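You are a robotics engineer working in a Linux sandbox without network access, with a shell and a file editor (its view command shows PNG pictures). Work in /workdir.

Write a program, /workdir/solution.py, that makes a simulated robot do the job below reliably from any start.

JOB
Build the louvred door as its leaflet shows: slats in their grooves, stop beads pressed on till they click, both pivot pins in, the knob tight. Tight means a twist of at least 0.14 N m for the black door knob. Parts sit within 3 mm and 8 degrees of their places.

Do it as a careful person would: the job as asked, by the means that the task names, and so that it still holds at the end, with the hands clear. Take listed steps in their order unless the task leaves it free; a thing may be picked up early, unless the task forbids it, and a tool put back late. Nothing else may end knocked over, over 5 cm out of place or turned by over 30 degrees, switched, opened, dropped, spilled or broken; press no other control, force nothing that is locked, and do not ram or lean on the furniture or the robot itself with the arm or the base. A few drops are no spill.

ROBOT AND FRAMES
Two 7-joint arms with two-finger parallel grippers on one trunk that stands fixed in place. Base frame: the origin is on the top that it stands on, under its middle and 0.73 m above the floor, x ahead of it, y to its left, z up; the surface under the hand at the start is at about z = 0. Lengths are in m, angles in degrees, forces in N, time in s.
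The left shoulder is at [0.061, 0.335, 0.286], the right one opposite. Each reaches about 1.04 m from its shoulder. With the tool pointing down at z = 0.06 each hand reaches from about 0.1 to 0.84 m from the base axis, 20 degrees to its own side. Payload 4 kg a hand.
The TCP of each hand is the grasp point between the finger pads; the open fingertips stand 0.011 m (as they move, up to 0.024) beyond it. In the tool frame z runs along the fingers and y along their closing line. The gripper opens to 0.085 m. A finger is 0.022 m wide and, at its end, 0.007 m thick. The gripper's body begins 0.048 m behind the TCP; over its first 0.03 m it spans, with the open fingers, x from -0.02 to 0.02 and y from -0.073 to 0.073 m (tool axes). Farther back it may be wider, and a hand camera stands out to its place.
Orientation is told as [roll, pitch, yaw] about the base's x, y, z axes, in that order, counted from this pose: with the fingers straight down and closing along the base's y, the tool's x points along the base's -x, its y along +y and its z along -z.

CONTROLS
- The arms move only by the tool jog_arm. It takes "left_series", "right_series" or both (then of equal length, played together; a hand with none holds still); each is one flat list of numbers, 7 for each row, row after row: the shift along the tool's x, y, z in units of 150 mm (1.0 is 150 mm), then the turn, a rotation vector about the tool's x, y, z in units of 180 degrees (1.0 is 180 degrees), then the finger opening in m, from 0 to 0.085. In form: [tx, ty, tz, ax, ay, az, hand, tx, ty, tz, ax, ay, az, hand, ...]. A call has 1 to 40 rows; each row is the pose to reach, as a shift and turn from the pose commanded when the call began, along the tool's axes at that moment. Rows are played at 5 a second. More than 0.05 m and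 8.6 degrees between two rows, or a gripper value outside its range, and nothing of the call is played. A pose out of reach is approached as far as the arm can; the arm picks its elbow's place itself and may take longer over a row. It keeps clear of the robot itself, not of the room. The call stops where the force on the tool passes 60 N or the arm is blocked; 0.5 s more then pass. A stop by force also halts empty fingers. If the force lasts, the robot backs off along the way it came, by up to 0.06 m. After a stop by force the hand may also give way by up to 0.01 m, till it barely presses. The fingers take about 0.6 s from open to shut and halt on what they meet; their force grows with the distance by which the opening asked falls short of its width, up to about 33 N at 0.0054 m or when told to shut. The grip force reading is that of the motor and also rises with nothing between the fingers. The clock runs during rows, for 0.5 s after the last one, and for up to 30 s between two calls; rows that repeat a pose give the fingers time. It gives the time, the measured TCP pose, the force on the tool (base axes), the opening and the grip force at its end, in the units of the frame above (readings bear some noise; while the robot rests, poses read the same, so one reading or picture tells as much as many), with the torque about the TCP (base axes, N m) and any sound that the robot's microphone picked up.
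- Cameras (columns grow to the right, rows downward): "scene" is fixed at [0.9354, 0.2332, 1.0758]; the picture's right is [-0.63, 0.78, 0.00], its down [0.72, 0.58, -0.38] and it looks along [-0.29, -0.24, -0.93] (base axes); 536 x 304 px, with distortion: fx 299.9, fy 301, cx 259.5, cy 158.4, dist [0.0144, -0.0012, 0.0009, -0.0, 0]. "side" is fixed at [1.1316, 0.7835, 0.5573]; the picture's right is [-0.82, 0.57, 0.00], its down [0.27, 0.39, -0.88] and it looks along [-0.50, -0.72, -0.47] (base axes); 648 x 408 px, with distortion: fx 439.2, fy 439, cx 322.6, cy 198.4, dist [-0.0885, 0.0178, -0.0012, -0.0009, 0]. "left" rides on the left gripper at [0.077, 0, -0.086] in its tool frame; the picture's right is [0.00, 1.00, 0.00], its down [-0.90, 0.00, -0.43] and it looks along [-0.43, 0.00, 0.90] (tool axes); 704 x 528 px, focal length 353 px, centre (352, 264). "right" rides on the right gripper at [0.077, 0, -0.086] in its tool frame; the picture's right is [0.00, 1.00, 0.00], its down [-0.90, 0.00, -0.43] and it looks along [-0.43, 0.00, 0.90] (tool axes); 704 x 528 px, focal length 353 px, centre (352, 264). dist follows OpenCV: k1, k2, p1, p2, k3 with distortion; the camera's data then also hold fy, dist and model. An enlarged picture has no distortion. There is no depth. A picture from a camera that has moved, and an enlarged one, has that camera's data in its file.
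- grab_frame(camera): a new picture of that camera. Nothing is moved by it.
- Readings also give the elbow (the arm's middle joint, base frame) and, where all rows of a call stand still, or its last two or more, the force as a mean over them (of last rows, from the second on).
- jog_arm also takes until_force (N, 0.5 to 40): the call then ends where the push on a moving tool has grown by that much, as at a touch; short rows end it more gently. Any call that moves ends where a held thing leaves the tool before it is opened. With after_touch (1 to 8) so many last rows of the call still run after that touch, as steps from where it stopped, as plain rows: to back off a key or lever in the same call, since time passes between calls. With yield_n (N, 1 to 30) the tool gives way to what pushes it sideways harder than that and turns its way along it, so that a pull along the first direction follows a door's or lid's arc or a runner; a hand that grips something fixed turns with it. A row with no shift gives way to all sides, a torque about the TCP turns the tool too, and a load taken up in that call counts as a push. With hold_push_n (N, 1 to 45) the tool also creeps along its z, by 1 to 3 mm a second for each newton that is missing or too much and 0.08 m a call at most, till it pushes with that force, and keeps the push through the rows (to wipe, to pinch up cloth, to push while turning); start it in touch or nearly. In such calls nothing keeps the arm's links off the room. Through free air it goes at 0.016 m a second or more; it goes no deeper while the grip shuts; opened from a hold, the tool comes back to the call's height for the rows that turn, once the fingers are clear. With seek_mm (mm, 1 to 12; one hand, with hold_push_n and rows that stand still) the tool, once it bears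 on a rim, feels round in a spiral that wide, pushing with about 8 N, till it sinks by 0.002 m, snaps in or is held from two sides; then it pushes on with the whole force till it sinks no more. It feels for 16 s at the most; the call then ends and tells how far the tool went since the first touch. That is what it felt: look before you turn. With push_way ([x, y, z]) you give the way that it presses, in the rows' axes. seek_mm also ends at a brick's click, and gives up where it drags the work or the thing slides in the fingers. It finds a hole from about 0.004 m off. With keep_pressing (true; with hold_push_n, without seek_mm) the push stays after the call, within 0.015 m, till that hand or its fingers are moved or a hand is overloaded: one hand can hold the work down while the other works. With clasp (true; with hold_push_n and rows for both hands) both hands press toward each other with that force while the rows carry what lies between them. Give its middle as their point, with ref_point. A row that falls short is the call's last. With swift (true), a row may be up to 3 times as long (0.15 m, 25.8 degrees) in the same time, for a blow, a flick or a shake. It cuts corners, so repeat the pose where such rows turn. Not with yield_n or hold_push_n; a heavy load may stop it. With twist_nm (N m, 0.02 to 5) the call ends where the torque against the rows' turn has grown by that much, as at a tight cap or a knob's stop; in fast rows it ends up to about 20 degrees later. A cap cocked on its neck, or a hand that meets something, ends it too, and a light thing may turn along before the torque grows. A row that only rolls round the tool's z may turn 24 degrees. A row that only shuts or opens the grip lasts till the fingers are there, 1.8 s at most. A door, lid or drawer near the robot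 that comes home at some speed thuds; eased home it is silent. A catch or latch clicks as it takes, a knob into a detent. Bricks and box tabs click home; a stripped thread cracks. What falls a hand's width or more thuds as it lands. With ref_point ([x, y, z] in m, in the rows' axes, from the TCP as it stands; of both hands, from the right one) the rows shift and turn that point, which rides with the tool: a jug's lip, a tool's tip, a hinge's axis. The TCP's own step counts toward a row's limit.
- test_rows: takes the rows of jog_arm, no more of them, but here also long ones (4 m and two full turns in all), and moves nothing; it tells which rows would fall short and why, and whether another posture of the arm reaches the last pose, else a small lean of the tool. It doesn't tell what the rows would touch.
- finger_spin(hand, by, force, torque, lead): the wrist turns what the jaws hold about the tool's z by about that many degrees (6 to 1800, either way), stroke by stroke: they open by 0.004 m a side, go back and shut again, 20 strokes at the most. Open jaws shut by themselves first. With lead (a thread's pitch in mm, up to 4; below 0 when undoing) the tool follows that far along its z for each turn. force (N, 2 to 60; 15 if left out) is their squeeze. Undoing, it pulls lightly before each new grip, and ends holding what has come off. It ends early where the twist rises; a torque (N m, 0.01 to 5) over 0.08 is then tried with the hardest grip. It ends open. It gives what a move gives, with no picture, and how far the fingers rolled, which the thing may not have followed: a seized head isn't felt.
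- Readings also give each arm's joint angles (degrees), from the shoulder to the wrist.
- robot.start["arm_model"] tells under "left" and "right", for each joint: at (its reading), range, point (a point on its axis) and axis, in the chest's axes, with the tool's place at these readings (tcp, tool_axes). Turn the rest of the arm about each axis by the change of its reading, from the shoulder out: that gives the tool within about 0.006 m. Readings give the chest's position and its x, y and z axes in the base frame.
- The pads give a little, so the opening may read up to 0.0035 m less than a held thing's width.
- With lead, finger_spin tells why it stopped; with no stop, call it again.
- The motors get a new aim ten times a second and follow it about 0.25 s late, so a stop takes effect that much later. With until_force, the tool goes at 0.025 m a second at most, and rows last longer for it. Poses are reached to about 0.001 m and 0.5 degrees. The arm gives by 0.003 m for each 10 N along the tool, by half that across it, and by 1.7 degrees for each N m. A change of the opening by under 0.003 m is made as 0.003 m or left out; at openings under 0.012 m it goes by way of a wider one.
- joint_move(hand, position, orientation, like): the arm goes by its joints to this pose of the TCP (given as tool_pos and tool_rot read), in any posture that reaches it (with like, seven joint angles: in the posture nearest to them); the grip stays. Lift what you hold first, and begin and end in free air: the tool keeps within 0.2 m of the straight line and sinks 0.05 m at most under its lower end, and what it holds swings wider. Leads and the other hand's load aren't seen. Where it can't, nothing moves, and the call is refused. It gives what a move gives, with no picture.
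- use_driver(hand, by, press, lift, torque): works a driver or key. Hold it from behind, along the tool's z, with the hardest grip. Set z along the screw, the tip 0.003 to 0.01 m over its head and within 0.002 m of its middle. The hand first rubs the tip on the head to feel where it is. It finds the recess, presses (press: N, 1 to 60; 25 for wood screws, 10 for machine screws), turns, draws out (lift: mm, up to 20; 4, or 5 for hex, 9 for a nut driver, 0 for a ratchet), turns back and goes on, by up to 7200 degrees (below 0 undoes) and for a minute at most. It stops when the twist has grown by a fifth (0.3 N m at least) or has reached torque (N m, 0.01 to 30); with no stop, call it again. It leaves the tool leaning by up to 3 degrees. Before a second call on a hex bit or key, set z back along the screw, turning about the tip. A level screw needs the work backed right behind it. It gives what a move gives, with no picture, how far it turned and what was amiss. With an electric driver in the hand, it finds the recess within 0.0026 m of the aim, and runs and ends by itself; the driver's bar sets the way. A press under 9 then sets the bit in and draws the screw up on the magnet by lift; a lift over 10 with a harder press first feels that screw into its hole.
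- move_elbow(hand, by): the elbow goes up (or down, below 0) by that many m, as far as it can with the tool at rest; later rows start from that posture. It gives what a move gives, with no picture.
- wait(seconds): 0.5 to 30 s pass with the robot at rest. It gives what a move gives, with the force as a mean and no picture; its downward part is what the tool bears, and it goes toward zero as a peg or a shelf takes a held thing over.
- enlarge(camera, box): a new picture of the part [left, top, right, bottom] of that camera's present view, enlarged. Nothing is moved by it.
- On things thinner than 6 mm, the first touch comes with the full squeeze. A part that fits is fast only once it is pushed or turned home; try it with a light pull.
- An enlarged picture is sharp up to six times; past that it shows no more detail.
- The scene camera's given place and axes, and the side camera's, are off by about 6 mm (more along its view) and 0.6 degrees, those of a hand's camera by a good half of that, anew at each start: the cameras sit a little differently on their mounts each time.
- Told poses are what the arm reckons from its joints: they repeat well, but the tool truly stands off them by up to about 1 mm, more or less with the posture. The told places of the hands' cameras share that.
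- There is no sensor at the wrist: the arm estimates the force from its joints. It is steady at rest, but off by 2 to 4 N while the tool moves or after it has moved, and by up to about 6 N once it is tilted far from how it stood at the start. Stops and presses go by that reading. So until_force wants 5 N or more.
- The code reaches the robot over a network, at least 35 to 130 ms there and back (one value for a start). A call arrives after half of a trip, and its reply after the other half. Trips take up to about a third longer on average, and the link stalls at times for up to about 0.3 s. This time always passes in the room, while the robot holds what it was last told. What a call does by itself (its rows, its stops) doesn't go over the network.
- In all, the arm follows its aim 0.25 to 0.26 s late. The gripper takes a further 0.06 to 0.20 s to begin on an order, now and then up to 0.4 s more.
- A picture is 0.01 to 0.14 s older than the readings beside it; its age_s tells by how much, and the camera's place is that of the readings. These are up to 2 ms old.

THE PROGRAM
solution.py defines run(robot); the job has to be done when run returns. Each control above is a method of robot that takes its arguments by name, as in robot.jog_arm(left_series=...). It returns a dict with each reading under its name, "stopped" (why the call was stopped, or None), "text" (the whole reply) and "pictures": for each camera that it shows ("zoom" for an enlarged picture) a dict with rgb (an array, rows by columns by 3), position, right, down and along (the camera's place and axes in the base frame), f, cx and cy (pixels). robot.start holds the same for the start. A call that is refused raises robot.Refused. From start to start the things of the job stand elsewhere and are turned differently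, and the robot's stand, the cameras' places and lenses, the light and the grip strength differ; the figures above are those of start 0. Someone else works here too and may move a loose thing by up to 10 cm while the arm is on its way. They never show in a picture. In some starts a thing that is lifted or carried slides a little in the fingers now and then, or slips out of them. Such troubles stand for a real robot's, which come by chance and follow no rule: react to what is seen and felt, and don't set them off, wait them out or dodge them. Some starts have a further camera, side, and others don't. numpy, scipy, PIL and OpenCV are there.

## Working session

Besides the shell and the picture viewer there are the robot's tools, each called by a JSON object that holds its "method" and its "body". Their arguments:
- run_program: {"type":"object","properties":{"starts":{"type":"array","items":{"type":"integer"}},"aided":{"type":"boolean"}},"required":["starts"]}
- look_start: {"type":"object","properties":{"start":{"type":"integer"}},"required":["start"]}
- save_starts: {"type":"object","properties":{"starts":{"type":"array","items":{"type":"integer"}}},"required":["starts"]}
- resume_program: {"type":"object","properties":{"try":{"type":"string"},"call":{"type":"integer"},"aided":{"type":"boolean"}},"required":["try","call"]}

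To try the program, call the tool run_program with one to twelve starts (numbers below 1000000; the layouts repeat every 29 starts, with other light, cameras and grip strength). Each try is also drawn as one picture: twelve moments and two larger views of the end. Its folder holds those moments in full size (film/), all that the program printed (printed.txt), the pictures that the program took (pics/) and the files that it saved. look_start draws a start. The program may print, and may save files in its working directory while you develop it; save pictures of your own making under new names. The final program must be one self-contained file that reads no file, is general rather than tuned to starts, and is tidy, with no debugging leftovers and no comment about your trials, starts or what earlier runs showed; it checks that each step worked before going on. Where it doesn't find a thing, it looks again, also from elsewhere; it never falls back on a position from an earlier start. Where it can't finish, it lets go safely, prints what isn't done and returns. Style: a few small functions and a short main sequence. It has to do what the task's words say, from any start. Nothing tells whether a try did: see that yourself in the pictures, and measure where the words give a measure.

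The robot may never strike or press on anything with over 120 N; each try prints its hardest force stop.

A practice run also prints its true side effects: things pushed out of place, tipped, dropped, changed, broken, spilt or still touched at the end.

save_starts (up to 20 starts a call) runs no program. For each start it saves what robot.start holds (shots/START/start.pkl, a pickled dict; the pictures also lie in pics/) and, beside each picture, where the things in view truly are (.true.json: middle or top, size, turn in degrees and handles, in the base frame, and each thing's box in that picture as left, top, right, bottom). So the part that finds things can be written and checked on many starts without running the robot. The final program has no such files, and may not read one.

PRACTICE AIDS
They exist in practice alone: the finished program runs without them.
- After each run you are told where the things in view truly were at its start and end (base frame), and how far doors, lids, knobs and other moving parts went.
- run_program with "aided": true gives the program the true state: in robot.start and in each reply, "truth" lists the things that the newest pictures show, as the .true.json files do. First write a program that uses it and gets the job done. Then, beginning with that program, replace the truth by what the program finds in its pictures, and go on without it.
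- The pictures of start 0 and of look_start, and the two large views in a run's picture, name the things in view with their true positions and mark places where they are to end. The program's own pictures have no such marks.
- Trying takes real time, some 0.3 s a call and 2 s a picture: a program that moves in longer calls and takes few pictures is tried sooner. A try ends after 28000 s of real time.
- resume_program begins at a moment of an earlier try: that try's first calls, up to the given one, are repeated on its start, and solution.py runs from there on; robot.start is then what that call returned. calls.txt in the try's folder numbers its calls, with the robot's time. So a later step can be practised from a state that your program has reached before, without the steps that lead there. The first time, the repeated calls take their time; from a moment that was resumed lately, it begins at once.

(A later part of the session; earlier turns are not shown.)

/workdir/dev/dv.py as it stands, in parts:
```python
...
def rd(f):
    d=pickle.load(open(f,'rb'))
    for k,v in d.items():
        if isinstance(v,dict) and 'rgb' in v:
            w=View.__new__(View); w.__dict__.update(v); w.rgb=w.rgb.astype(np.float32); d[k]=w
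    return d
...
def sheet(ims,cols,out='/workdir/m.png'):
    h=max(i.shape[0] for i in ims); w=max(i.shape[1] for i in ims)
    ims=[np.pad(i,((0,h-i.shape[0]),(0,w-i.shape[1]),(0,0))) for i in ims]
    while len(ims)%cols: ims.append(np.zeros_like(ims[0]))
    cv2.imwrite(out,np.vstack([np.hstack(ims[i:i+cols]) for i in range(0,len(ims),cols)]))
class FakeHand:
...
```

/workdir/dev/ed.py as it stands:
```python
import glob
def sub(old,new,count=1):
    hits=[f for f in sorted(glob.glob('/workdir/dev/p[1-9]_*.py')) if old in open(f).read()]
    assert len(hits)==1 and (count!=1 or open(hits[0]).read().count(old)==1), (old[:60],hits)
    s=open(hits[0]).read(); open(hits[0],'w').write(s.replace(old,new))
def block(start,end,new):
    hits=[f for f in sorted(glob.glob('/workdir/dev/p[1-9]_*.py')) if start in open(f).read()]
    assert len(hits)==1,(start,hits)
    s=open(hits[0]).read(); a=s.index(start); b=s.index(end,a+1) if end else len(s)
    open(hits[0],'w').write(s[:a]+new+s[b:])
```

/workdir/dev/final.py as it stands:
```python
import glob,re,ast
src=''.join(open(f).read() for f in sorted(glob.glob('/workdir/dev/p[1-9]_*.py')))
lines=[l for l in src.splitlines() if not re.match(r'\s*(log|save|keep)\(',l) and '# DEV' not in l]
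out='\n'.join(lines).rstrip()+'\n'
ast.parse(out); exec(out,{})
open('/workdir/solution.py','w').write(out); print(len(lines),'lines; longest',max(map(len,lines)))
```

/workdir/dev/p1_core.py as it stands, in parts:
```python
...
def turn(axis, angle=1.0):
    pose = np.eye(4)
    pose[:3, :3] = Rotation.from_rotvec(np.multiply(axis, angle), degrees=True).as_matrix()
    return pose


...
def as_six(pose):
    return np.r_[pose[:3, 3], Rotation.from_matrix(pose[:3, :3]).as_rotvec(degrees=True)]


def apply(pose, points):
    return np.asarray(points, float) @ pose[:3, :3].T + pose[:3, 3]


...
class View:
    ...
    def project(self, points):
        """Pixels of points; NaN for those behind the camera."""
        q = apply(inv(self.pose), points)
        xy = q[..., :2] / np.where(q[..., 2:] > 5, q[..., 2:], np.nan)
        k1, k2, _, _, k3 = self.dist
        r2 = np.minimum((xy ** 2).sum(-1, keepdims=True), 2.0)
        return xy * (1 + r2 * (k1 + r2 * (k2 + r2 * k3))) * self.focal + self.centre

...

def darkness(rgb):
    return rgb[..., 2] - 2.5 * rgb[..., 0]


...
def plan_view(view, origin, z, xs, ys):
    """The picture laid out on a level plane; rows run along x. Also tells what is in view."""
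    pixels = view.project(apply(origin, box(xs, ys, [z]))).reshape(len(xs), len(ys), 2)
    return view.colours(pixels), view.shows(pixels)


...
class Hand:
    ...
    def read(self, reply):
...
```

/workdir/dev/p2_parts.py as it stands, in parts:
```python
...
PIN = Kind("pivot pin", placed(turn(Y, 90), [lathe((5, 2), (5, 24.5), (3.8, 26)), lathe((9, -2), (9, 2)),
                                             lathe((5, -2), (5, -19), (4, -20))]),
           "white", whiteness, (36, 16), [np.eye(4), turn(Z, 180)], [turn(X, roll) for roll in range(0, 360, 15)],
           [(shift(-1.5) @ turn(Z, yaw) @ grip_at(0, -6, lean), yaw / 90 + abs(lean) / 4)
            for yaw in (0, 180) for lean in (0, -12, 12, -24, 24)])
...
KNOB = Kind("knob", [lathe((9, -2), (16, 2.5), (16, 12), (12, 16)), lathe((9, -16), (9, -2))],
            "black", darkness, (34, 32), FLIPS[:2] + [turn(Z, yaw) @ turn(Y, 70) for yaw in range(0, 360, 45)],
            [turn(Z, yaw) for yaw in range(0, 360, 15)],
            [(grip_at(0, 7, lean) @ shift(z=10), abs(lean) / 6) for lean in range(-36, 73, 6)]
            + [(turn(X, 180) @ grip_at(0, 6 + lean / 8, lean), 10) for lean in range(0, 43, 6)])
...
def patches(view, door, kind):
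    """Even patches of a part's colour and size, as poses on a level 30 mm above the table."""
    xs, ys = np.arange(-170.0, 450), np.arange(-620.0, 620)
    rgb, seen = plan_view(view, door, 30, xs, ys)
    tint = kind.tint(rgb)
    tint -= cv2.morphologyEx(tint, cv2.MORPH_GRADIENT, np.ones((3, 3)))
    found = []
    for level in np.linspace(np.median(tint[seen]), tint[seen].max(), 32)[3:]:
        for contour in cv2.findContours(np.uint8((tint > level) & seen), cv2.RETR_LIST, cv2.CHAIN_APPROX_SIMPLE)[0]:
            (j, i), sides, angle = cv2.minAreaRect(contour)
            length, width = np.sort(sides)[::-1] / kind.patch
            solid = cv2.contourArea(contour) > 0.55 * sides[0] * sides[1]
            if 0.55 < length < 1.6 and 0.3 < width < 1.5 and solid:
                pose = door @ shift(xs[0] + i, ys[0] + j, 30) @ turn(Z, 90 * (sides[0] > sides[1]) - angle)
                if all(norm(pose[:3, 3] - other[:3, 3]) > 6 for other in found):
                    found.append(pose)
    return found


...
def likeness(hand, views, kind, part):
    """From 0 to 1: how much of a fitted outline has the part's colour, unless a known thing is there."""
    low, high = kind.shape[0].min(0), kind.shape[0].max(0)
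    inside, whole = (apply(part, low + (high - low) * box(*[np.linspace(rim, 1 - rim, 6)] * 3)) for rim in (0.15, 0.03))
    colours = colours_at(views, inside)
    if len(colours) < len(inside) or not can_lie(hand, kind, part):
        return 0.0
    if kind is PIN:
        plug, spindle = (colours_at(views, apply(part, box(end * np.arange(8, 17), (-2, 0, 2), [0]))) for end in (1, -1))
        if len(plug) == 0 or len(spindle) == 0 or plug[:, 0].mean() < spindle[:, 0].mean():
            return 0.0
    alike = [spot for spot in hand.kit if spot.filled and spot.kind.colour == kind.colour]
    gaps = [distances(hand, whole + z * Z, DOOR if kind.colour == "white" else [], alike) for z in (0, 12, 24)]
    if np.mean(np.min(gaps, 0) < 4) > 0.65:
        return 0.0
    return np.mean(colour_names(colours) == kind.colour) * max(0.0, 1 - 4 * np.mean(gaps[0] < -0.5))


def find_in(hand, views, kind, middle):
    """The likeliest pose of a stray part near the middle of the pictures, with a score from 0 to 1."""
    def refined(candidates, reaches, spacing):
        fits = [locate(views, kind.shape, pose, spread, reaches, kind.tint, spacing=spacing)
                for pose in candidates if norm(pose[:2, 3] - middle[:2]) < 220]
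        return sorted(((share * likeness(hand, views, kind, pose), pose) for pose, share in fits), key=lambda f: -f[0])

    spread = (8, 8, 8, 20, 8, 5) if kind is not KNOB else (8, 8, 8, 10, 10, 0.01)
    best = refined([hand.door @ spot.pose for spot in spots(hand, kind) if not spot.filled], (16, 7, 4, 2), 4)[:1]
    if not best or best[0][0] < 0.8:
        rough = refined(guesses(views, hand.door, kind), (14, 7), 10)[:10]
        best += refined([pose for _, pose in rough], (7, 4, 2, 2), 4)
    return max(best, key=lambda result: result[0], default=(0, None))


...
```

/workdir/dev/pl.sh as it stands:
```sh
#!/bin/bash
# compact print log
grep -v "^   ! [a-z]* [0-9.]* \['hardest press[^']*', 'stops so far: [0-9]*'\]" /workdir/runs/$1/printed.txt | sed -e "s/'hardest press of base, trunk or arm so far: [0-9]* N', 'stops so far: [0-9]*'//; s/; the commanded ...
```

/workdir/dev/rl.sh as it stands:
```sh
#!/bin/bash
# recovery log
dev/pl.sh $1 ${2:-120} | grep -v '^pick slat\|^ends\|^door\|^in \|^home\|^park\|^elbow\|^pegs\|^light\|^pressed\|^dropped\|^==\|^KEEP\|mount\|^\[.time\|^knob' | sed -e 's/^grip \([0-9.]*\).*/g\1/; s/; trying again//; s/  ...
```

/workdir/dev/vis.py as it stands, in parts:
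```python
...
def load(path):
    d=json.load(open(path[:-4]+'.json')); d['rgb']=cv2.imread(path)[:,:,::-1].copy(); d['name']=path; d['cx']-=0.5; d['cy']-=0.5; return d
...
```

View /workdir/runs/022_start48/film.png

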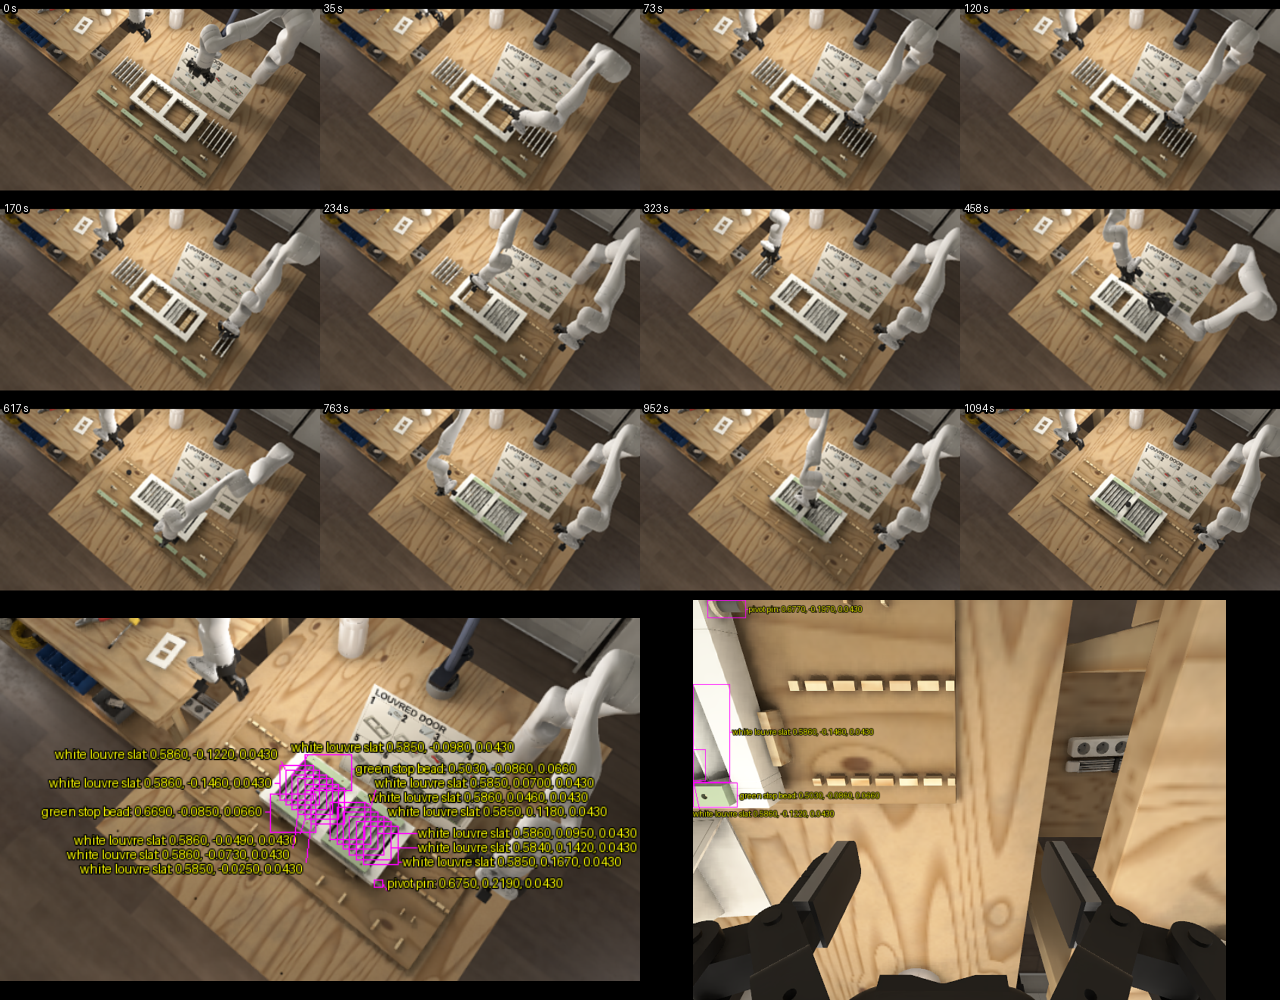

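```bash
cd /workdir; python dev/final.py; cp solution.py dev/final_v1.py; for s in 39 48; do echo "--- $s"; grep -v "^swing\|^park\|^door\|^elbow\|^==\|^pick" runs/022_start$s/printed.txt | cut -c1-110 | grep -B2 -A1 "trying again" ; done; for s in 36 39 41 48 54 56; do echo "--- $s"; grep "^ends" runs/022_start$s/printed.txt | tr -d '\n' | sed 's/ends//g; s/  */ /g'; echo; grep "^held" runs/022_start$s/printed.txt | cut -c1-80; done
```

```text
1186 lines; longest 125
--- 39
grip 6.0 [ 0.5  -0.21 -0.5   0.07  0.4  -0.  ]
ends [ 0.25 -2.25]
a slat slid in the fingers; trying again
   ! left 117.7 ["stopped in row 7 (left hand): the force on the tool changed by as much as was asked; the com
--
grip 6.0 [ 0.38  0.52 -0.3   0.05 -0.   -0.09]
ends [ 1. -4.]
a slat slid in the fingers; trying again
search slat 0 230 [-30.47 315.81  27.87  -0.26  -0.     0.44] 0.96
--
grip 6.0 [ 0.5   0.35 -0.06 -0.04 -0.    0.07]
ends [ 0.75 -4.  ]
a slat slid in the fingers; trying again
   ! right 368.7 ['stopped in row 12 (right hand): the held thing left the tool; the commanded pose is now the
--- 48
grip 6.0 [-0.54 -0.07 -0.31 -0.08 -0.    0.48]
ends [ 0.75 -2.25]
a slat slid in the fingers; trying again
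search slat 0 230 [-28.71 255.27  29.49   0.32  -0.31   0.  ] 0.88
--
grip 6.0 [-0.08  0.17 -0.12 -0.09  0.   -0.36]
ends [ 0.75 -3.5 ]
a slat slid in the fingers; trying again
   ! right 240.1 ["stopped in row 7 (right hand): the force on the tool changed by as much as was asked; the c
--- 36
 [-0.75 0.5 ] [-0.5 0.5] [ 0. -0.25] [ 0. -0.25] [0. 0.] [ 0. -0.25] [-0.25 0. ] [-0.25 0.25] [0.25 0. ] [0. 0.25] [-0.25 0.25] [0. 0.25] [-0.25 0. ] [-0.25 0. ] [-0.75 0. ] [-0.75 0. ] [-0.5 0. ] [-0.5 0. ] [-1. 0.75] [-1. 0.75] [ 0. -0.5] [ 0.25 -0.5 ] [-0.5 0. ] [-0.5 0. ]
held [ 0.05 -0.46 -0.06  0.51  0.12  0.04] 1.0 24.1
held [ 0.36 -0.14 -0.29  0.29  0.11  0.01] 1.0 24.1
held [ 0.03  0.25 -0.1  -1.28  0.05  0.14] 1.0 24.4
held [-0.29  0.11 -0.26  0.03 -0.14  0.05] 1.0 24.1
held [-0.2  -0.26  0.16  1.01  0.9  -0.  ] 0.82 31.7
--- 39
 [-0.25 -0.25] [-0.5 0.25] [-0.25 -0.25] [ 0. -0.25] [ 0.25 -2.25] [ 1. -4.] [-0.25 0. ] [-0.25 0. ] [-0.5 0.25] [-0.5 -0.25] [ 0. -0.5] [-0.25 -0.25] [-0.25 0. ] [-0.25 -0.25] [-0.25 -0.5 ] [-0.25 -0.5 ] [-0.25 -0.25] [-0.25 0. ] [-1. 0.25] [-1. 0.25] [-0.75 0.25] [-0.75 0.25] [ 0. -0.5] [ 0. -0.25] [ 0.75 -4. ] [-0.5 0.25] [-0.5 0. ]
held [ 0.08  0.15 -0.06  4.22  0.22  0.12] 0.97 24.7
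held [ 0.01 -0.23 -0.09 -1.71 -0.24  0.01] 1.0 23.9
held [-0.37  0.51 -0.58  1.2  -0.04 -0.14] 1.0 24.4
held [-0.62 -0.43 -0.2   1.53 -0.13 -0.01] 1.0 24.4
held [-0.5   0.22 -0.38 -0.22  0.07  0.  ] 0.84 31.2
--- 41
 [0. 0.25] [0. 0.25] [ 0. -0.25] [-0.5 0.25] [-0.25 0.25] [-0.25 0. ] [-0.25 0.25] [-0.75 0.25] [ 0. -0.25] [ 0. -0.25] [ 0.5 -0.5] [0.25 0. ] [ 0.75 -0.25] [-0.25 0. ] [0.75 0. ] [ 0. -0.25] [0. 0.] [ 0. -0.25] [-0.25 -0.25] [ 0. -0.5] [-0.5 -0.25] [-0.25 0. ] [0.5 0. ] [ 0. -0.25]
held [-0.05 -1.01  0.24  0.19  0.21 -0.  ] 1.0 25.6
held [-0.5  -0.64  0.4  -1.61  0.18  0.07] 1.0 25.6
held [ 0.64  0.65  0.   -0.64  0.22 -0.11] 1.0 25.6
held [-0.13 -0.15  0.19 -0.94  0.04 -0.01] 0.98 24.8
held [-0.86 -0.07 -0.59 -0.04  0.49  0.  ] 0.86 31.6
--- 48
 [ 0.75 -2.25] [-0.25 0.25] [0. 0.25] [ 0. -0.25] [ 0. -0.5] [-0.5 0. ] [-0.5 0. ] [-0.25 0. ] [-0.5 -0.25] [-0.5 -0.5] [-0.25 -0.25] [-0.25 0.25] [-0.25 0. ] [ 0.75 -3.5 ] [-0.25 0.25] [-0.25 0.25] [-0.25 0. ] [-0.5 0.25] [-0.25 0. ] [ 0. -0.25] [-0.5 -0.75] [ 0.25 -0.25] [-0.25 0. ] [-0.25 0. ] [-0.25 0.25] [0. 0.25]
held [-0.09 -1.03  0.38  3.01  0.03  0.26] 1.0 24.4
held [-0.22 -0.3  -0.28 -0.31 -0.08 -0.08] 1.0 24.0
held [-0.31  0.98 -0.85 -3.98 -0.01 -0.17] 0.99 24.4
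held [ 0.2   0.61 -0.08  0.81 -0.23 -0.01] 1.0 24.0
held [-0.33  0.81 -0.68  0.14  0.77 -0.  ] 0.88 31.6
--- 54
 [-0.25 -0.25] [-0.25 -0.25] [-0.25 0. ] [-0.25 -0.25] [-0.5 -0.5] [-0.5 -0.5] [0. 0.] [0. 0.] [-0.5 -0.25] [-0.25 -0.25] [-0.5 0.25] [-0.5 0.25] [-0.5 0.5] [-0.25 0.5 ] [-0.25 -0.25] [ 0. -0.25] [-0.75 0. ] [-0.75 0. ] [ 0. -0.25] [ 0. -0.25] [ 0.25 -0.25] [ 0.75 -0.25] [-0.5 0.5] [-0.5 0.5]
held [ 0.1   0.15  0.26  0.69 -0.03 -0.15] 0.99 24.8
held [-0.18  0.23 -0.47 -0.6   0.12 -0.07] 1.0 24.0
held [ 0.09  0.15 -0.16 -0.13  0.09 -0.  ] 0.96 25.2
held [-0.14 -0.56 -0.17  0.75  0.02 -0.02] 1.0 24.0
held [-0.43  0.01 -0.86 -0.04  0.65  0.  ] 0.79 31.2
--- 56
 [-0.5 -0.25] [-0.25 0. ] [-0.75 0.25] [-0.5 0. ] [-0.75 0.25] [-0.75 0. ] [-0.75 0.25] [-0.75 0. ] [-0.25 0. ] [ 0. -0.25] [-0.5 -0.5] [-0.5 0. ] [-0.25 0.25] [-0.25 0. ] [-0.5 -0.25] [-0.5 -0.25] [0.75 0. ] [0. 0.] [-0.25 0. ] [-0.25 -0.25] [0.25 0. ] [0. 0.] [-0.5 0.25] [-0.5 0. ]
held [-0.4  -0.5  -0.77 -2.03 -0.25  0.09] 0.99 24.5
held [-0.47  0.32 -0.97 -2.03 -0.1  -0.08] 0.99 24.5
held [-0.1   0.52  0.83 -3.57 -0.1   0.19] 1.0 24.8
held [ 0.11  0.5  -0.64  1.87 -0.03  0.01] 1.0 24.5
held [-0.54 -0.08 -0.22  0.28  0.73  0.  ] 0.91 31.5
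```

```bash
cd /workdir
for s in 0 1 5 6; do echo "--- $s"; dev/rl.sh 019_start$s 110 | sed -n '/DROPPED pin/,$p' | grep -v "^g[0-9.]* *$" | cut -c1-130 | head -42; done
```

```text
--- 0
g17.6 DROPPED pin 57 7
pin 100 300 [101.22 331.74 23.46 -29.9 -9.42 -74.38] 0.91
pick pin [-0.19 -0.56 0.93 -0.02 -0.01] 0.94
g17.6 pin [-14.76 -0.06 -0.97 0. 1.04 -0.16] 0.57
pick pin [-0.06 0.22 0.51 0.02 -0.09] 0.8
g17.6 DROPPED pin 84 19
pin 100 300 [ 20.39 -407.39 36.67 -10.35 -8.3 4.84] 0.36
pin 180 380 [ 31.38 -362.26 28.65 -13.81 12.61 175.68] 0.32
pin -20 330 [ 135.08 -267.9 26.22 0.51 2.42 96.08] 0.33
pin 160 130 [ 105.09 -338.21 23.03 20.76 -8.63 84.59] 0.0
a pin is lost or cannot be gripped
pin 100 300 [ -10.19 -119.9 68.31 -7.02 0.66 -0.01] 0.27
pin 180 380 [ 139.5 -263.58 27.19 -18.3 0.21 101.05] 0.28
pin -20 330 [ -83.75 -272.74 26.1 24.48 11.67 88.82] 0.23
pin 160 130 [ 97.96 -201.25 62.66 15.22 16.85 89.71] 0.05
a pin is lost or cannot be gripped
pin 100 300 [ 138.68 -267.32 26.44 8.27 -7.26 101.05] 0.29
pin 180 380 [ 95.5 -224.39 77.65 7.33 6.89 172.08] 0.28
pin -20 330 [ 134.98 -268.39 26.57 -2.79 -2.88 97.28] 0.34
pin 160 130 [ 105.58 -337.43 24.16 20.23 -9.53 84.34] 0.0
GAVE UP a pin is lost or cannot be gripped
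pin [-14.85 -0.09 -1.08 0. 1.17 -0.53] 0.65
pin [-0.78 -0.03 0.01 -0. -0.14 0.12] 0.14
a pin is not in its hole
pin [-14.79 -0.11 -0.85 0. 1.06 -0.4 ] 0.55
pin [-0.8 0.02 -0. 0. -0.02 -0.03] 0.05
GAVE UP a pin is not in its hole
knob 272.47 24.03 [272.24 -23.11 15.35 179.39 -5.27 2.84] 0.9
pick knob [-1.31 -1.89 0.01 -0.42 -0.01] 0.11
a knob is not where it was
knob 273.58 23.43 [327.08 -50.42 15.25 165.52 68.56 1.61] 0.92
pick knob [-1.28 -0.26 -0.12 -0.1 -0.67] 0.97
g16.8  ! right 2583.4 ['the right upper arm leant on something, up to 35 N', 'stopped in row 15 (right hand): the 
the right hand was stopped: stopped in row 15 (right hand): the arm was blocked (upper arm on something outsid
a place is out of the right arm's reach
GAVE UP a place is out of the right arm's reach
The door is built.
--- 1
g17.7 DROPPED pin 79 17
pin 100 300 [104.96 331.71 29.61 -15.73 1.02 -90.26] 0.6
pin 180 380 [106.53 331.25 30.47 3.76 -12.52 -94.85] 0.64
pick pin [-1.5 -1.54 -0.13 4.49 -0.03] 0.37
a pin is not where it was
pin 100 300 [105.04 331.39 29.08 -16.41 2.27 -90.98] 0.61
pick pin [-0.16 0.18 0.14 0.9 -0.03] 0.51
g17.7 a pin met the rim of its hole
 ! left 1017.6 ["stopped in row 7 (left hand): the force on the tool changed by as much as was asked] [-0.5 
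pin 100 300 [104.49 335.15 29.38 -0.87 -1.84 -89.83] 0.87
pick pin [-0.09 -0.11 0.12 -0.31 -0.01] 0.9
g17.7 pin [-12.38 -0.09 -0.39 0. 0.95 -0.21] 0.44
pick pin [-0.64 -0.17 0.45 0.07 -0.04] 0.73
g17.7 DROPPED pin 71 38
pin 100 300 [ -81.37 -341.31 25.87 -19.02 2.97 -84.24] 0.24
pin 180 380 [ 68.98 -215.8 55.78 -4.48 -17.57 1.95] 0.21
pin -20 330 [ -84.5 -262.16 25.73 -8.47 -23.02 -81.94] 0.21
pin 160 130 [ 51.27 54.79 62.54 -6.06 -29.27 -169.76] 0.32
a pin is lost or cannot be gripped
pin 100 300 [ 25.89 -261.75 26.31 -29.02 -9.01 -84.81] 0.3
pin 180 380 [ 104.87 -221.55 64.85 18.04 -5.87 -174.93] 0.21
pin -20 330 [ 24.99 -262.87 19.23 -7.56 15.47 -88.01] 0.29
pin 160 130 [ 56.82 48.87 68.29 1.9 28.57 -176.34] 0.38
a pin is lost or cannot be gripped
pin 100 300 [ -75.53 -371.99 34. -14.09 -10.61 91.48] 0.21
pin 180 380 [ 103.85 -205.97 60.71 11.11 -10.49 98.74] 0.27
pin -20 330 [ 66.45 -142.35 57.35 -12.82 -7.94 -91.1 ] 0.23
pin 160 130 [ 40.44 -14.73 86.89 -25.26 -0.25 -175.11] 0.53
GAVE UP a pin is lost or cannot be gripped
pin [-11.41 -0.03 -0.69 -0. -0.59 0.51] 0.39
a pin is not in its hole
pin [-11.17 -0.32 -0.56 0. -0.27 1.12] 0.43
pin [-0.17 -0.13 0. -0. 0.01 0.26] 0.07
GAVE UP a pin is not in its hole
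knob 187.86 7.5 [187.45 -7.47 26.88 2.46 2.65 86.77] 0.93
pick knob [ 0.19 -0.22 -0.2 -0.11 -0.01] 1.0
g31.3 DROPPED knob 71 0
knob 187.65 7.09 [188.53 -9. 26.51 0.24 3.18 72.73] 0.93
pick knob [ 0.03 -0.01 0.28 0.03 -0.29] 1.0
g31.5 held [-0.15 0.15 0.05 0.05 -0.55 -0. ] 0.85 31.5
on [ 0.25 -0.01 4.94 0.3 0.1 0.21] [-1.8 3. 6. ]
The door is built.
--- 5
g17.6 DROPPED pin 56 28
pin 100 300 [ -97.05 255.9 30.03 8.32 10.48 -102.75] 0.36
pin 180 380 [ 107.95 225.42 72.46 21.14 -8.41 -156.34] 0.24
pin -20 330 [-98.03 255.85 30.51 1.02 21.64 -96.49] 0.37
pin 160 130 [ 195.43 84.9 26.03 20.64 32.17 -173.92] 0.01
a pin is lost or cannot be gripped
pin 100 300 [ 75.01 294.73 21.51 -1.32 14.52 -69.34] 0.89
pick pin [-0.39 0.66 -0.14 0.02 0.01] 0.95
g17.6 pin [-11.62 -0.6 -0.17 0. 0.54 0.53] 0.57
pick pin [-0.21 0.16 0.59 -0.13 -0.08] 0.76
g17.6 DROPPED pin 54 30
pin 100 300 [ 26.42 -399.81 25.63 17.64 -16.75 83.05] 0.33
pin 180 380 [ 93.57 -299.29 33.63 -6.02 19.49 150.65] 0.25
pin -20 330 [ -83.56 -400.03 25.94 26.04 -10.61 85.45] 0.4
pin 160 130 [ -8.88 -203.01 84.47 4.26 1.82 -1.25] 0.23
a pin is lost or cannot be gripped
pin 100 300 [ 26.12 -399.86 25.08 21.42 -13.3 83.83] 0.35
pin 180 380 [ 93.8 -299. 33.04 -7.24 0.48 151.28] 0.23
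pin -20 330 [ -84.06 -400.75 24.15 20.54 -16.7 83.46] 0.39
pin 160 130 [ -4.54 -214.43 68.18 1.89 10.07 179.37] 0.2
a pin is lost or cannot be gripped
pin 100 300 [ 92.25 -295.65 20.07 8.77 4.45 162.43] 0.33
pin 180 380 [ 103. -238.31 86.16 12.24 -3.81 83.27] 0.34
pin -20 330 [ -85.4 -399.27 18.94 -14.2 -10.47 90.46] 0.32
pin 160 130 [ 97.63 -198.9 63.01 9.67 2.11 88.73] 0.22
GAVE UP a pin is lost or cannot be gripped
pin [-11.58 -0.62 -0.26 0. 0.6 0.65] 0.59
pin [-0.09 0. -0. 0. -0. -0. ] 0.02
a pin is not in its hole
pin [-11.65 -0.64 -0.18 0. 0.61 0.69] 0.59
pin [-0.65 -0.12 -0. -0. -0.04 0.28] 0.09
GAVE UP a pin is not in its hole
knob 281.34 98.15 [281.34 -96.7 16.24 148.96 100.85 -0.26] 0.9
pick knob [ 1.37 5.21 -0. -0.11 0.04] 0.1
a knob is not where it was
knob 282.63 97.44 [ 255.41 -186.65 16.43 164.85 68.15 -3.33] 0.9
pick knob [ 0.05 -0.57 -0.66 -0.09 0.12] 1.0
g17.2 DROPPED knob 73 1
knob 256.41 187.31 [ 267.99 -301.54 16.78 157.81 78.9 1. ] 0.91
pick knob [ 0.33 -0.87 -1.03 -0.09 -0.19] 1.0
g17.6 taken 31.5 [ 0.2 -0.9 1.8]
held [ 0.47 0.29 -3.77 1.34 -1.58 0. ] 0.79 31.5
--- 6
g17.6 DROPPED pin 77 34
pin 100 300 [ 83.86 258.89 27.04 12.45 -7.56 99.13] 0.27
pin 180 380 [150.73 571.91 68.28 6.61 -10.18 99.46] 0.24
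pin -20 330 [ 79.4 258.13 29.44 0.71 -9.03 98.11] 0.25
pin 160 130 [ 48.44 41.88 62.32 0.21 -10.75 179.66] 0.47
a pin is lost or cannot be gripped
pin 100 300 [ 83.5 258.92 25.66 9.06 -12.48 98.24] 0.29
pin 180 380 [151.03 570.31 71.02 -3.33 -34.29 94.52] 0.24
pin -20 330 [ 73.53 189.39 74.84 10.98 -3.27 85.64] 0.27
pin 160 130 [ 48.72 42.18 63.1 2.36 -4.51 -179.66] 0.51
a pin is lost or cannot be gripped
pin 100 300 [ 83.3 258.89 27.19 9.12 -11.05 98.82] 0.25
pin 180 380 [173.38 579.38 42.56 -7.62 -0.68 -0.92] 0.21
pin -20 330 [-103.39 210.36 72.81 -1.5 1.87 -1.47] 0.25
pin 160 130 [ 49.44 42.06 66.68 -1.43 -9.9 179.26] 0.49
GAVE UP a pin is lost or cannot be gripped
pick pin [-0.81 -0.19 0.38 0.02 0.01] 0.69
g17.6 DROPPED pin 59 29
pin 100 300 [ 25.92 -261.6 25.35 -64.83 24.11 -86.58] 0.27
pin 180 380 [ 24.25 -398.47 21.55 -38.66 -41.37 86.32] 0.02
pin -20 330 [ -96.61 -195.6 19.22 -17.36 25.62 -176.78] 0.22
pin 160 130 [ 106.4 -335.75 26.3 22.33 -8.45 85.72] 0.0
a pin is lost or cannot be gripped
pin 100 300 [ 62.94 -248.09 19.37 -0.92 12.02 -138.42] 0.29
pin 180 380 [ 23.34 -398.21 20.19 36.29 40.25 84.41] 0.02
pin -20 330 [ -87.59 -196.45 68.66 -3.79 -38.73 -93.03] 0.34
pin 160 130 [ 20.28 -35.47 59.9 -17.26 -22.71 -167.68] 0.39
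a pin is lost or cannot be gripped
pin 100 300 [ 62.75 -247.36 18.4 -18.75 6.01 -133.37] 0.32
pin 180 380 [ 30.9 -282.67 34.92 3.36 -4.8 91.92] 0.15
pin -20 330 [ -89.14 -200.91 64.94 -2.23 -34.5 -31.91] 0.33
pin 160 130 [ 41.66 -33.61 69.65 36.16 11.28 2.11] 0.33
GAVE UP a pin is lost or cannot be gripped
pin [-0.77 -0.02 0. -0. -0.12 0.05] 0.17
a pin is not in its hole
pin [-0.92 0.01 0. -0. -0.05 -0.01] 0.15
GAVE UP a pin is not in its hole
knob -28.42 329.52 [ -29.72 -330.06 28.37 -125.23 125.18 1.57] 0.9
pick knob [ 0.06 0.46 -0.92 0.02 -0.02] 0.97
g17.6 DROPPED knob 74 10
knob -28.14 329.58 [ -29.23 -319.8 27.79 -126.91 126.97 -3.11] 0.88
pick knob [ 0.34 0.21 -0.57 -0.06 -0.05] 0.97
```

```bash
cd /workdir; cat > dev/t15.py <<'E'
exec(open('/workdir/dev/dv.py').read())
key=lambda f:int(f.split('_')[-1][:-4])
cases=[]
for s in (0,1,5,6):
    for f in sorted(glob.glob(f'/workdir/runs/019_start{s}/search_*'),key=key):
        d=pickle.load(open(f,'rb'))
        if d['kind']=='pivot pin':
            m=apply(inv(d['door']),d['middle'])
            if abs(m[0]-100)<1: cases.append((f,d['side']))
print(cases)
truth={(0,'left'):(101,332),(0,'right'):(135,-268),(1,'left'):(105,332),(1,'right'):(98,-335),(5,'left'):(75,295),(5,'right'):(92,-296),(6,'left'):(83,259),(6,'right'):(63,-248)}
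ims=[];done=set()
for f,side in cases:
    s=int(f.split('start')[1][0])
    if (s,side) in done: continue
    done.add((s,side)); d=rd(f); print(f,side)
    for i in range(3):
        v=d[str(i)]; u=v.project(apply(d['door'],(*truth[s,side],21)))
        im=np.clip(v.rgb,0,255).astype(np.uint8)[:,:,::-1]
        ims.append(cv2.resize(cv2.getRectSubPix(im.copy(),(110,110),tuple(map(float,u))),None,fx=2,fy=2,interpolation=cv2.INTER_CUBIC))
sheet(ims,6)
E
python dev/t15.py | tail -8
```

```text
/workdir/runs/019_start0/search_2118.pkl left
/workdir/runs/019_start0/search_2188.pkl right
/workdir/runs/019_start1/search_919.pkl left
/workdir/runs/019_start1/search_1103.pkl right
/workdir/runs/019_start5/search_1430.pkl left
/workdir/runs/019_start5/search_1588.pkl right
/workdir/runs/019_start6/search_1137.pkl left
/workdir/runs/019_start6/search_1437.pkl right
```

View /workdir/m.png

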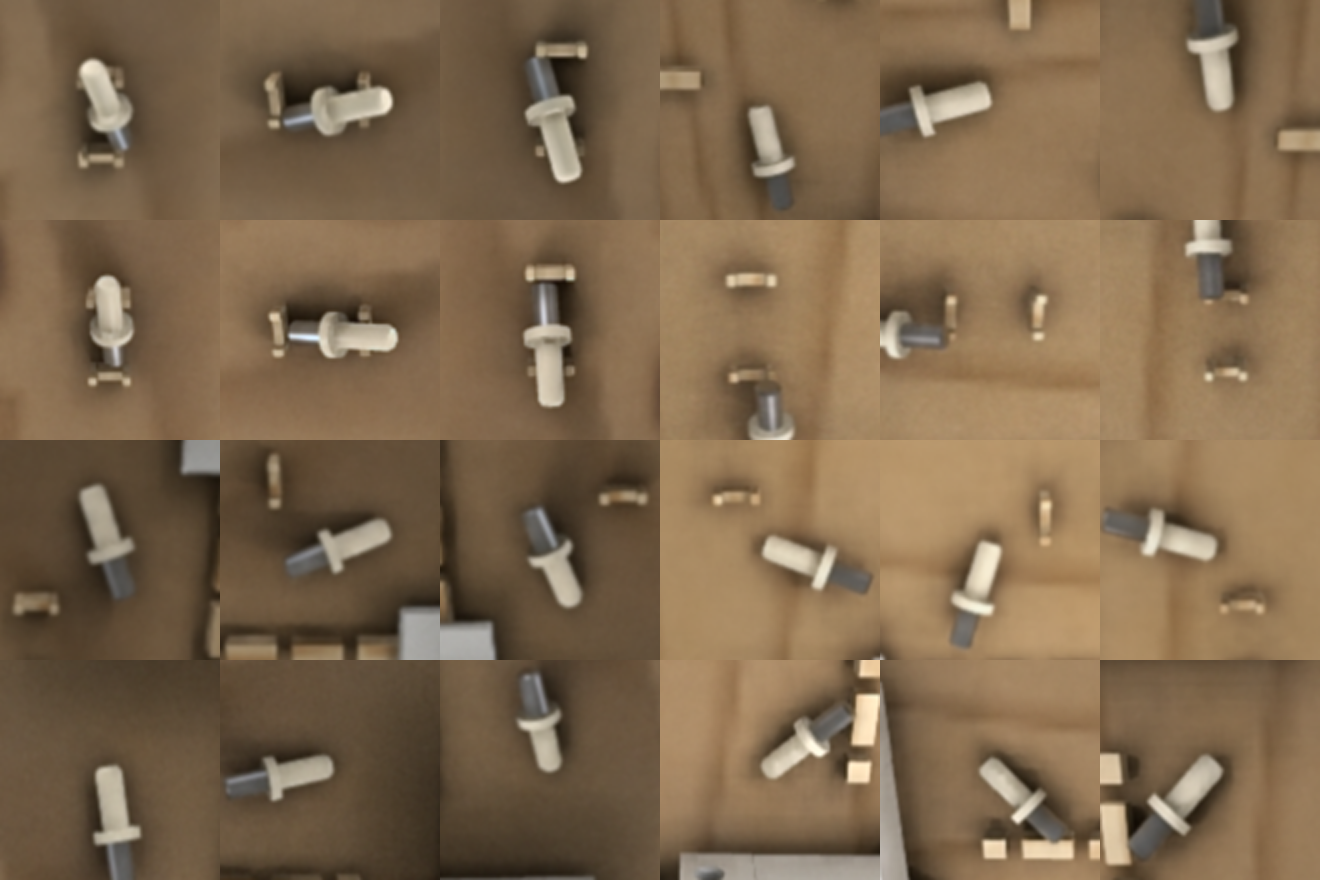

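```bash
cd /workdir; python - <<'E'
import sys; sys.path.insert(0,'dev')
from ed import *
sub('''def darkness(rgb):''','''def greyness(rgb):
    return 200 * rgb[..., 2] / (rgb[..., 0] + 10)


def darkness(rgb):''')
sub('''"white", whiteness, (36, 16), [np.eye(4), turn(Z, 180)], [turn(X, roll) for roll in range(0, 360, 15)],''',
'''"white", greyness, (44, 17), [turn(Z, yaw) @ turn(Y, 6) for yaw in (0, 180)],
           [turn(X, roll) for roll in range(0, 360, 15)],''')
sub('''        if len(plug) == 0 or len(spindle) == 0 or plug[:, 0].mean() < spindle[:, 0].mean():
            return 0.0
''','''        if min(len(plug), len(spindle)) == 0 or np.median(spindle[:, 0]) > 0.75 * np.median(plug[:, 0]):
            return 0.0
        colours = np.vstack([colours, np.maximum(spindle, 1) * 200 / np.maximum(spindle[:, 1:2], 1)])
''')
E
cat > dev/t16.py <<'E'
exec(open('/workdir/dev/dv.py').read())
key=lambda f:int(f.split('_')[-1][:-4])
for s in (0,1,5,6):
    n={}
    for f in sorted(glob.glob(f'/workdir/runs/019_start{s}/search_*'),key=key):
        d=pickle.load(open(f,'rb'))
        if d['kind']=='pivot pin':
            n[d['side']]=n.get(d['side'],0)+1
            if n[d['side']]>4: continue
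            d=rd(f); h=FakeHand(d); views=[d[str(i)] for i in range(3)]
            t=time.time(); sc,p=find_in(h,views,PIN,d['middle']); print(f[-22:],d['side'],apply(inv(h.door),d['middle'])[:2].round(),round(sc,2),None if p is None else as_six(inv(h.door)@p),round(time.time()-t))
E
python dev/t16.py
```

```text
start0/search_2118.pkl left [100. 300.] 0.4 [103.53 333.21  28.55  -2.62  -9.83 -79.86] 4
start0/search_2188.pkl right [ 100. -300.] 0.0 [ 107.44 -335.29   23.73    9.39   -9.47   85.81] 4
start0/search_2207.pkl right [ 180. -380.] 0.0 [ 105.35 -334.72   23.9    -6.31   -0.     90.06] 6
start0/search_2231.pkl right [ -20. -330.] 0.33 [ -27.58 -532.92   50.73    9.35    7.48  -81.18] 4
start0/search_2253.pkl right [ 160. -130.] 0.03 [274.01 -23.26  23.74  -2.28 -17.    20.37] 5
_start1/search_919.pkl left [100. 300.] 0.26 [104.54 324.76  41.85  -9.71   8.27 -88.05] 5
_start1/search_941.pkl left [180. 380.] 0.76 [104.27 329.62  25.29 -40.85   1.58 -89.1 ] 5
_start1/search_977.pkl left [100. 300.] 0.23 [104.3  317.67  53.21 -27.57   1.64  90.92] 4
start1/search_1042.pkl left [100. 300.] 0.92 [104.61 334.93  29.66   1.87  -3.31 -90.11] 0
start1/search_1103.pkl right [ 100. -300.] 0.57 [  97.71 -297.71   26.86  -18.59   22.39   91.81] 4
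start1/search_1124.pkl right [ 180. -380.] 0.73 [  98.22 -297.69   27.33    1.79   43.87   84.77] 4
start1/search_1144.pkl right [ -20. -330.] 0.34 [  -8.36 -512.88   67.22    1.64   17.91  -76.07] 5
start1/search_1164.pkl right [ 160. -130.] 0.1 [-38.78 -76.27  81.82 -17.33 -10.27   4.37] 5
start5/search_1430.pkl left [100. 300.] 0.0 [107.39 335.77  25.15 -20.62  -6.38 -84.6 ] 4
start5/search_1450.pkl left [180. 380.] 0.0 [106.9  334.59  22.97   9.2    6.88 -87.72] 4
start5/search_1470.pkl left [-20. 330.] 0.0 [107.18 334.64  25.03 -14.62  -4.62 -86.55] 4
start5/search_1492.pkl left [160. 130.] 0.15 [-25.84 145.84  78.88  18.87  -1.43  -8.37] 5
start5/search_1588.pkl right [ 100. -300.] 0.0 [ 109.39 -335.62   27.08   10.96  -16.04   89.97] 4
start5/search_1610.pkl right [ 180. -380.] 0.02 [ 131.01 -592.64   42.85  -25.84   30.57   96.86] 5
start5/search_1631.pkl right [ -20. -330.] 0.32 [  -5.86 -506.87   74.83   11.94   11.77  -79.24] 6
start5/search_1652.pkl right [ 160. -130.] 0.25 [-41.69 -85.79  68.52 -28.86  -5.5   -2.74] 4
start6/search_1137.pkl left [100. 300.] 0.0 [107.13 335.9   24.11 -18.25  -9.64 -84.36] 4
start6/search_1159.pkl left [180. 380.] 0.0 [106.35 334.93  20.89  22.45   3.95 -87.32] 3
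start6/search_1181.pkl left [-20. 330.] 0.0 [107.02 334.75  25.42  -1.03 -17.99 -85.41] 3
start6/search_1202.pkl left [160. 130.] 0.0 [105.11 342.21  13.4    2.02  -8.53 -97.16] 4
start6/search_1437.pkl right [ 100. -300.] 0.0 [ 105.89 -335.68   21.81    8.79   -3.8    92.92] 4
start6/search_1458.pkl right [ 180. -380.] 0.0 [ 105.21 -335.07   24.18    3.42    6.06   88.52] 4
start6/search_1479.pkl right [ -20. -330.] 0.9 [  46.21 -263.67   21.98  -15.12    5.87   46.44] 6
start6/search_1502.pkl right [ 160. -130.] 0.2 [ -51.06 -119.7    66.73   12.71   -0.42  -16.04] 3
```

```bash
cd /workdir; cat > dev/t17.py <<'E'
exec(open('/workdir/dev/dv.py').read())
ims=[]
for f,xy in (('019_start0/search_2188',(135,-275)),('019_start1/search_919',(105,332)),('019_start5/search_1430',(75,295)),('019_start6/search_1137',(83,265))):
    d=rd(f'/workdir/runs/{f}.pkl')
    for i in range(3):
        v=d[str(i)]
        rgb,seen=plan_view(v,d['door'],30,np.arange(xy[0]-50.,xy[0]+50),np.arange(xy[1]-50.,xy[1]+50))
        t=greyness(rgb)
        ims.append(cv2.resize(np.hstack([np.clip(rgb[:,:,::-1],0,255),np.dstack([np.clip(t,0,255)]*3)]).astype(np.uint8),None,fx=2,fy=2))
        rgb,seen=plan_view(v,d['door'],30,np.arange(-170.,450),np.arange(-620.,620)); t=greyness(rgb)
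        print(f,i,np.median(t[seen]),t[seen].max(),[as_six(inv(d['door'])@p)[[0,1,5]] for p in patches(v,d['door'],PIN) if norm((inv(d['door'])@p)[:2,3]-xy)<40])
sheet(ims,3)
E
python dev/t17.py
```

```text
019_start0/search_2188 0 112.76487 202.84464 []
019_start0/search_2188 1 113.45489 196.44196 []
019_start0/search_2188 2 116.50372 473.77133 []
019_start1/search_919 0 114.86423 193.1056 [array([103.5, 325.5, -90. ])]
019_start1/search_919 1 113.08051 222.3588 []
019_start1/search_919 2 112.56851 222.47012 []
019_start5/search_1430 0 111.052284 198.90965 []
019_start5/search_1430 1 111.02467 202.0432 []
019_start5/search_1430 2 112.92612 202.52678 []
019_start6/search_1137 0 116.26158 210.04178 []
019_start6/search_1137 1 112.49418 196.80682 []
019_start6/search_1137 2 116.19482 213.3431 []
```

View /workdir/m.png

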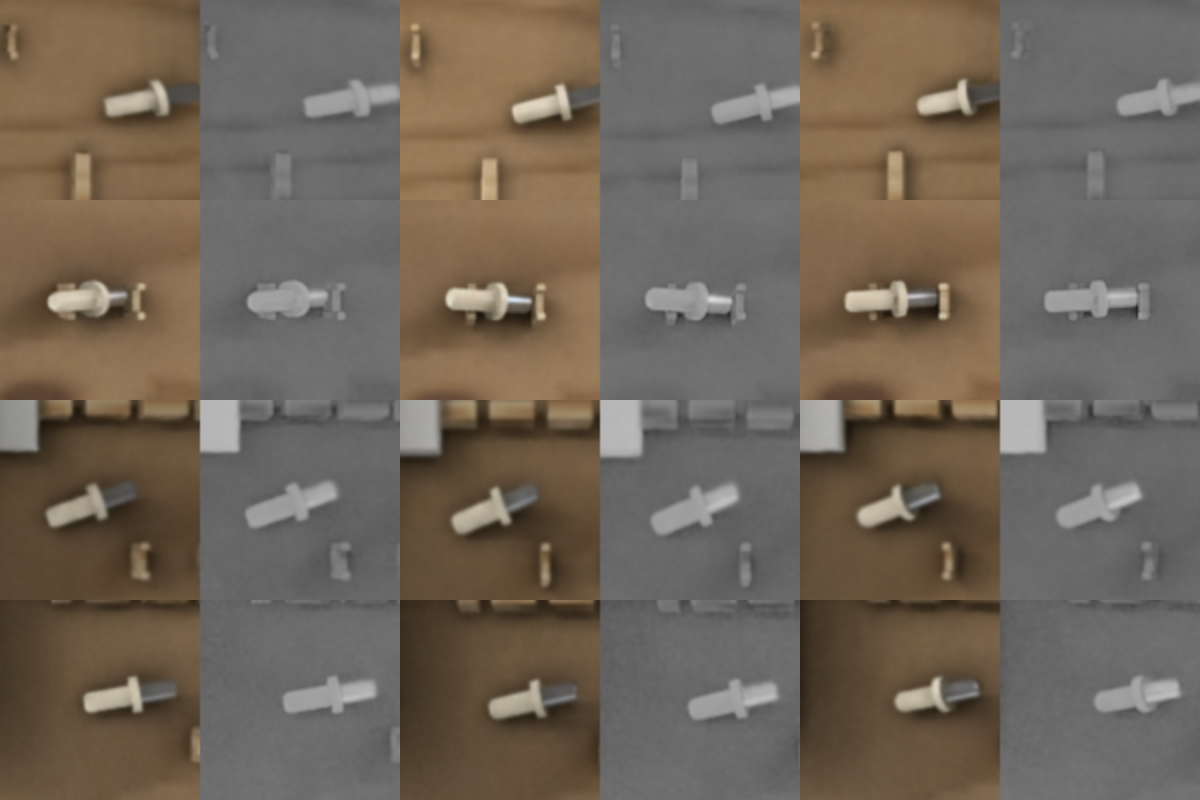

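```bash
cd /workdir; python - <<'E'
import sys; sys.path.insert(0,'dev')
from ed import *
sub('solid = cv2.contourArea(contour) > 0.55 * sides[0] * sides[1]','solid = cv2.contourArea(contour) > (0.35 if kind is PIN else 0.55) * sides[0] * sides[1]')
sub('[turn(Z, yaw) @ turn(Y, 6) for yaw in (0, 180)],','[turn(Z, yaw) @ turn(Y, dip) for yaw in (0, 180) for dip in (-20, 12)],')
sub('np.linspace(np.median(tint[seen]), tint[seen].max(), 32)[3:]','np.linspace(*np.percentile(tint[seen], (50, 99.99)), 32)[3:]')
sub('''    spread = (8, 8, 8, 20, 8, 5) if kind is not KNOB else (8, 8, 8, 10, 10, 0.01)
''','''    spread = {KNOB: (8, 8, 8, 10, 10, 0.01), PIN: (8, 8, 8, 0.01, 15, 10)}.get(kind, (8, 8, 8, 20, 8, 5))
''')
E
python dev/t16.py
```

```text
start0/search_2118.pkl left [100. 300.] 0.82 [101.41 331.41  23.81 -19.7  -15.01 -73.09] 9
start0/search_2188.pkl right [ 100. -300.] 0.85 [ 134.56 -242.77   21.37    9.51    6.94  -77.17] 9
start0/search_2207.pkl right [ 180. -380.] 0.82 [ 134.95 -242.26   21.71    0.55    3.39  -77.19] 11
start0/search_2231.pkl right [ -20. -330.] 0.84 [ 134.84 -242.68   21.64    8.57    7.44  -76.58] 9
start0/search_2253.pkl right [ 160. -130.] 0.81 [ 134.56 -243.64   21.29    9.45   12.43  -77.78] 8
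_start1/search_919.pkl left [100. 300.] 0.61 [104.22 330.9   28.71 -10.77  -6.77 -87.39] 8
_start1/search_941.pkl left [180. 380.] 0.89 [104.45 329.7   25.69 -22.63 -19.15 -85.44] 10
_start1/search_977.pkl left [100. 300.] 0.61 [104.83 331.02  29.42  -6.77  -7.1  -89.72] 10
start1/search_1042.pkl left [100. 300.] 0.93 [104.62 334.94  29.66  -0.72  -0.72 -90.18] 0
start1/search_1103.pkl right [ 100. -300.] 0.7 [  97.66 -297.68   27.    -18.08   23.04   91.42] 8
start1/search_1124.pkl right [ 180. -380.] 0.74 [  98.27 -297.73   27.4   -19.08   22.41   93.51] 10
start1/search_1144.pkl right [ -20. -330.] 0.79 [  97.76 -297.41   25.75  -18.25   20.17   91.98] 9
start1/search_1164.pkl right [ 160. -130.] 0.84 [  97.92 -297.54   26.15   -7.54   12.18   89.96] 10
start5/search_1430.pkl left [100. 300.] 0.75 [ 75.34 294.3   22.97   4.65  13.14 -70.62] 9
start5/search_1450.pkl left [180. 380.] 0.79 [ 76.19 294.23  22.77   8.92  19.74 -71.62] 9
start5/search_1470.pkl left [-20. 330.] 0.78 [ 74.97 294.34  22.48  10.61   7.23 -71.2 ] 10
start5/search_1492.pkl left [160. 130.] 0.94 [ 75.82 294.5   22.89   3.68   3.81 -68.27] 12
start5/search_1588.pkl right [ 100. -300.] 0.75 [  69.94 -288.15   22.17    1.9    13.34  -20.55] 9
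start5/search_1610.pkl right [ 180. -380.] 0.72 [  69.73 -288.02   21.84   -0.45    7.05  -20.52] 15
start5/search_1631.pkl right [ -20. -330.] 0.72 [  69.28 -289.15   23.71    5.68   12.72  -17.86] 15
start5/search_1652.pkl right [ 160. -130.] 0.25 [-48.8  -87.58  64.47   1.47 -16.22   3.79] 8
start6/search_1137.pkl left [100. 300.] 0.86 [ 79.69 283.14  23.68   9.66  14.83 -80.28] 8
start6/search_1159.pkl left [180. 380.] 0.8 [ 82.27 284.69  34.24 -22.57 -21.43 -68.69] 7
start6/search_1181.pkl left [-20. 330.] 0.82 [ 78.99 283.38  22.62   7.58  12.52 -79.43] 9
start6/search_1202.pkl left [160. 130.] 0.18 [40.02 53.39 70.7   0.05  0.45 -0.  ] 10
start6/search_1437.pkl right [ 100. -300.] 0.86 [  46.46 -263.53   21.14   -3.22    9.73   45.21] 9
start6/search_1458.pkl right [ 180. -380.] 0.14 [  44.21 -274.36   36.89   18.01    0.16 -177.93] 12
start6/search_1479.pkl right [ -20. -330.] 0.9 [  46.22 -263.63   21.86   -4.24   10.45   45.39] 13
start6/search_1502.pkl right [ 160. -130.] 0.15 [ -50.32 -119.33   67.76   -2.29    5.97  -18.18] 8
```

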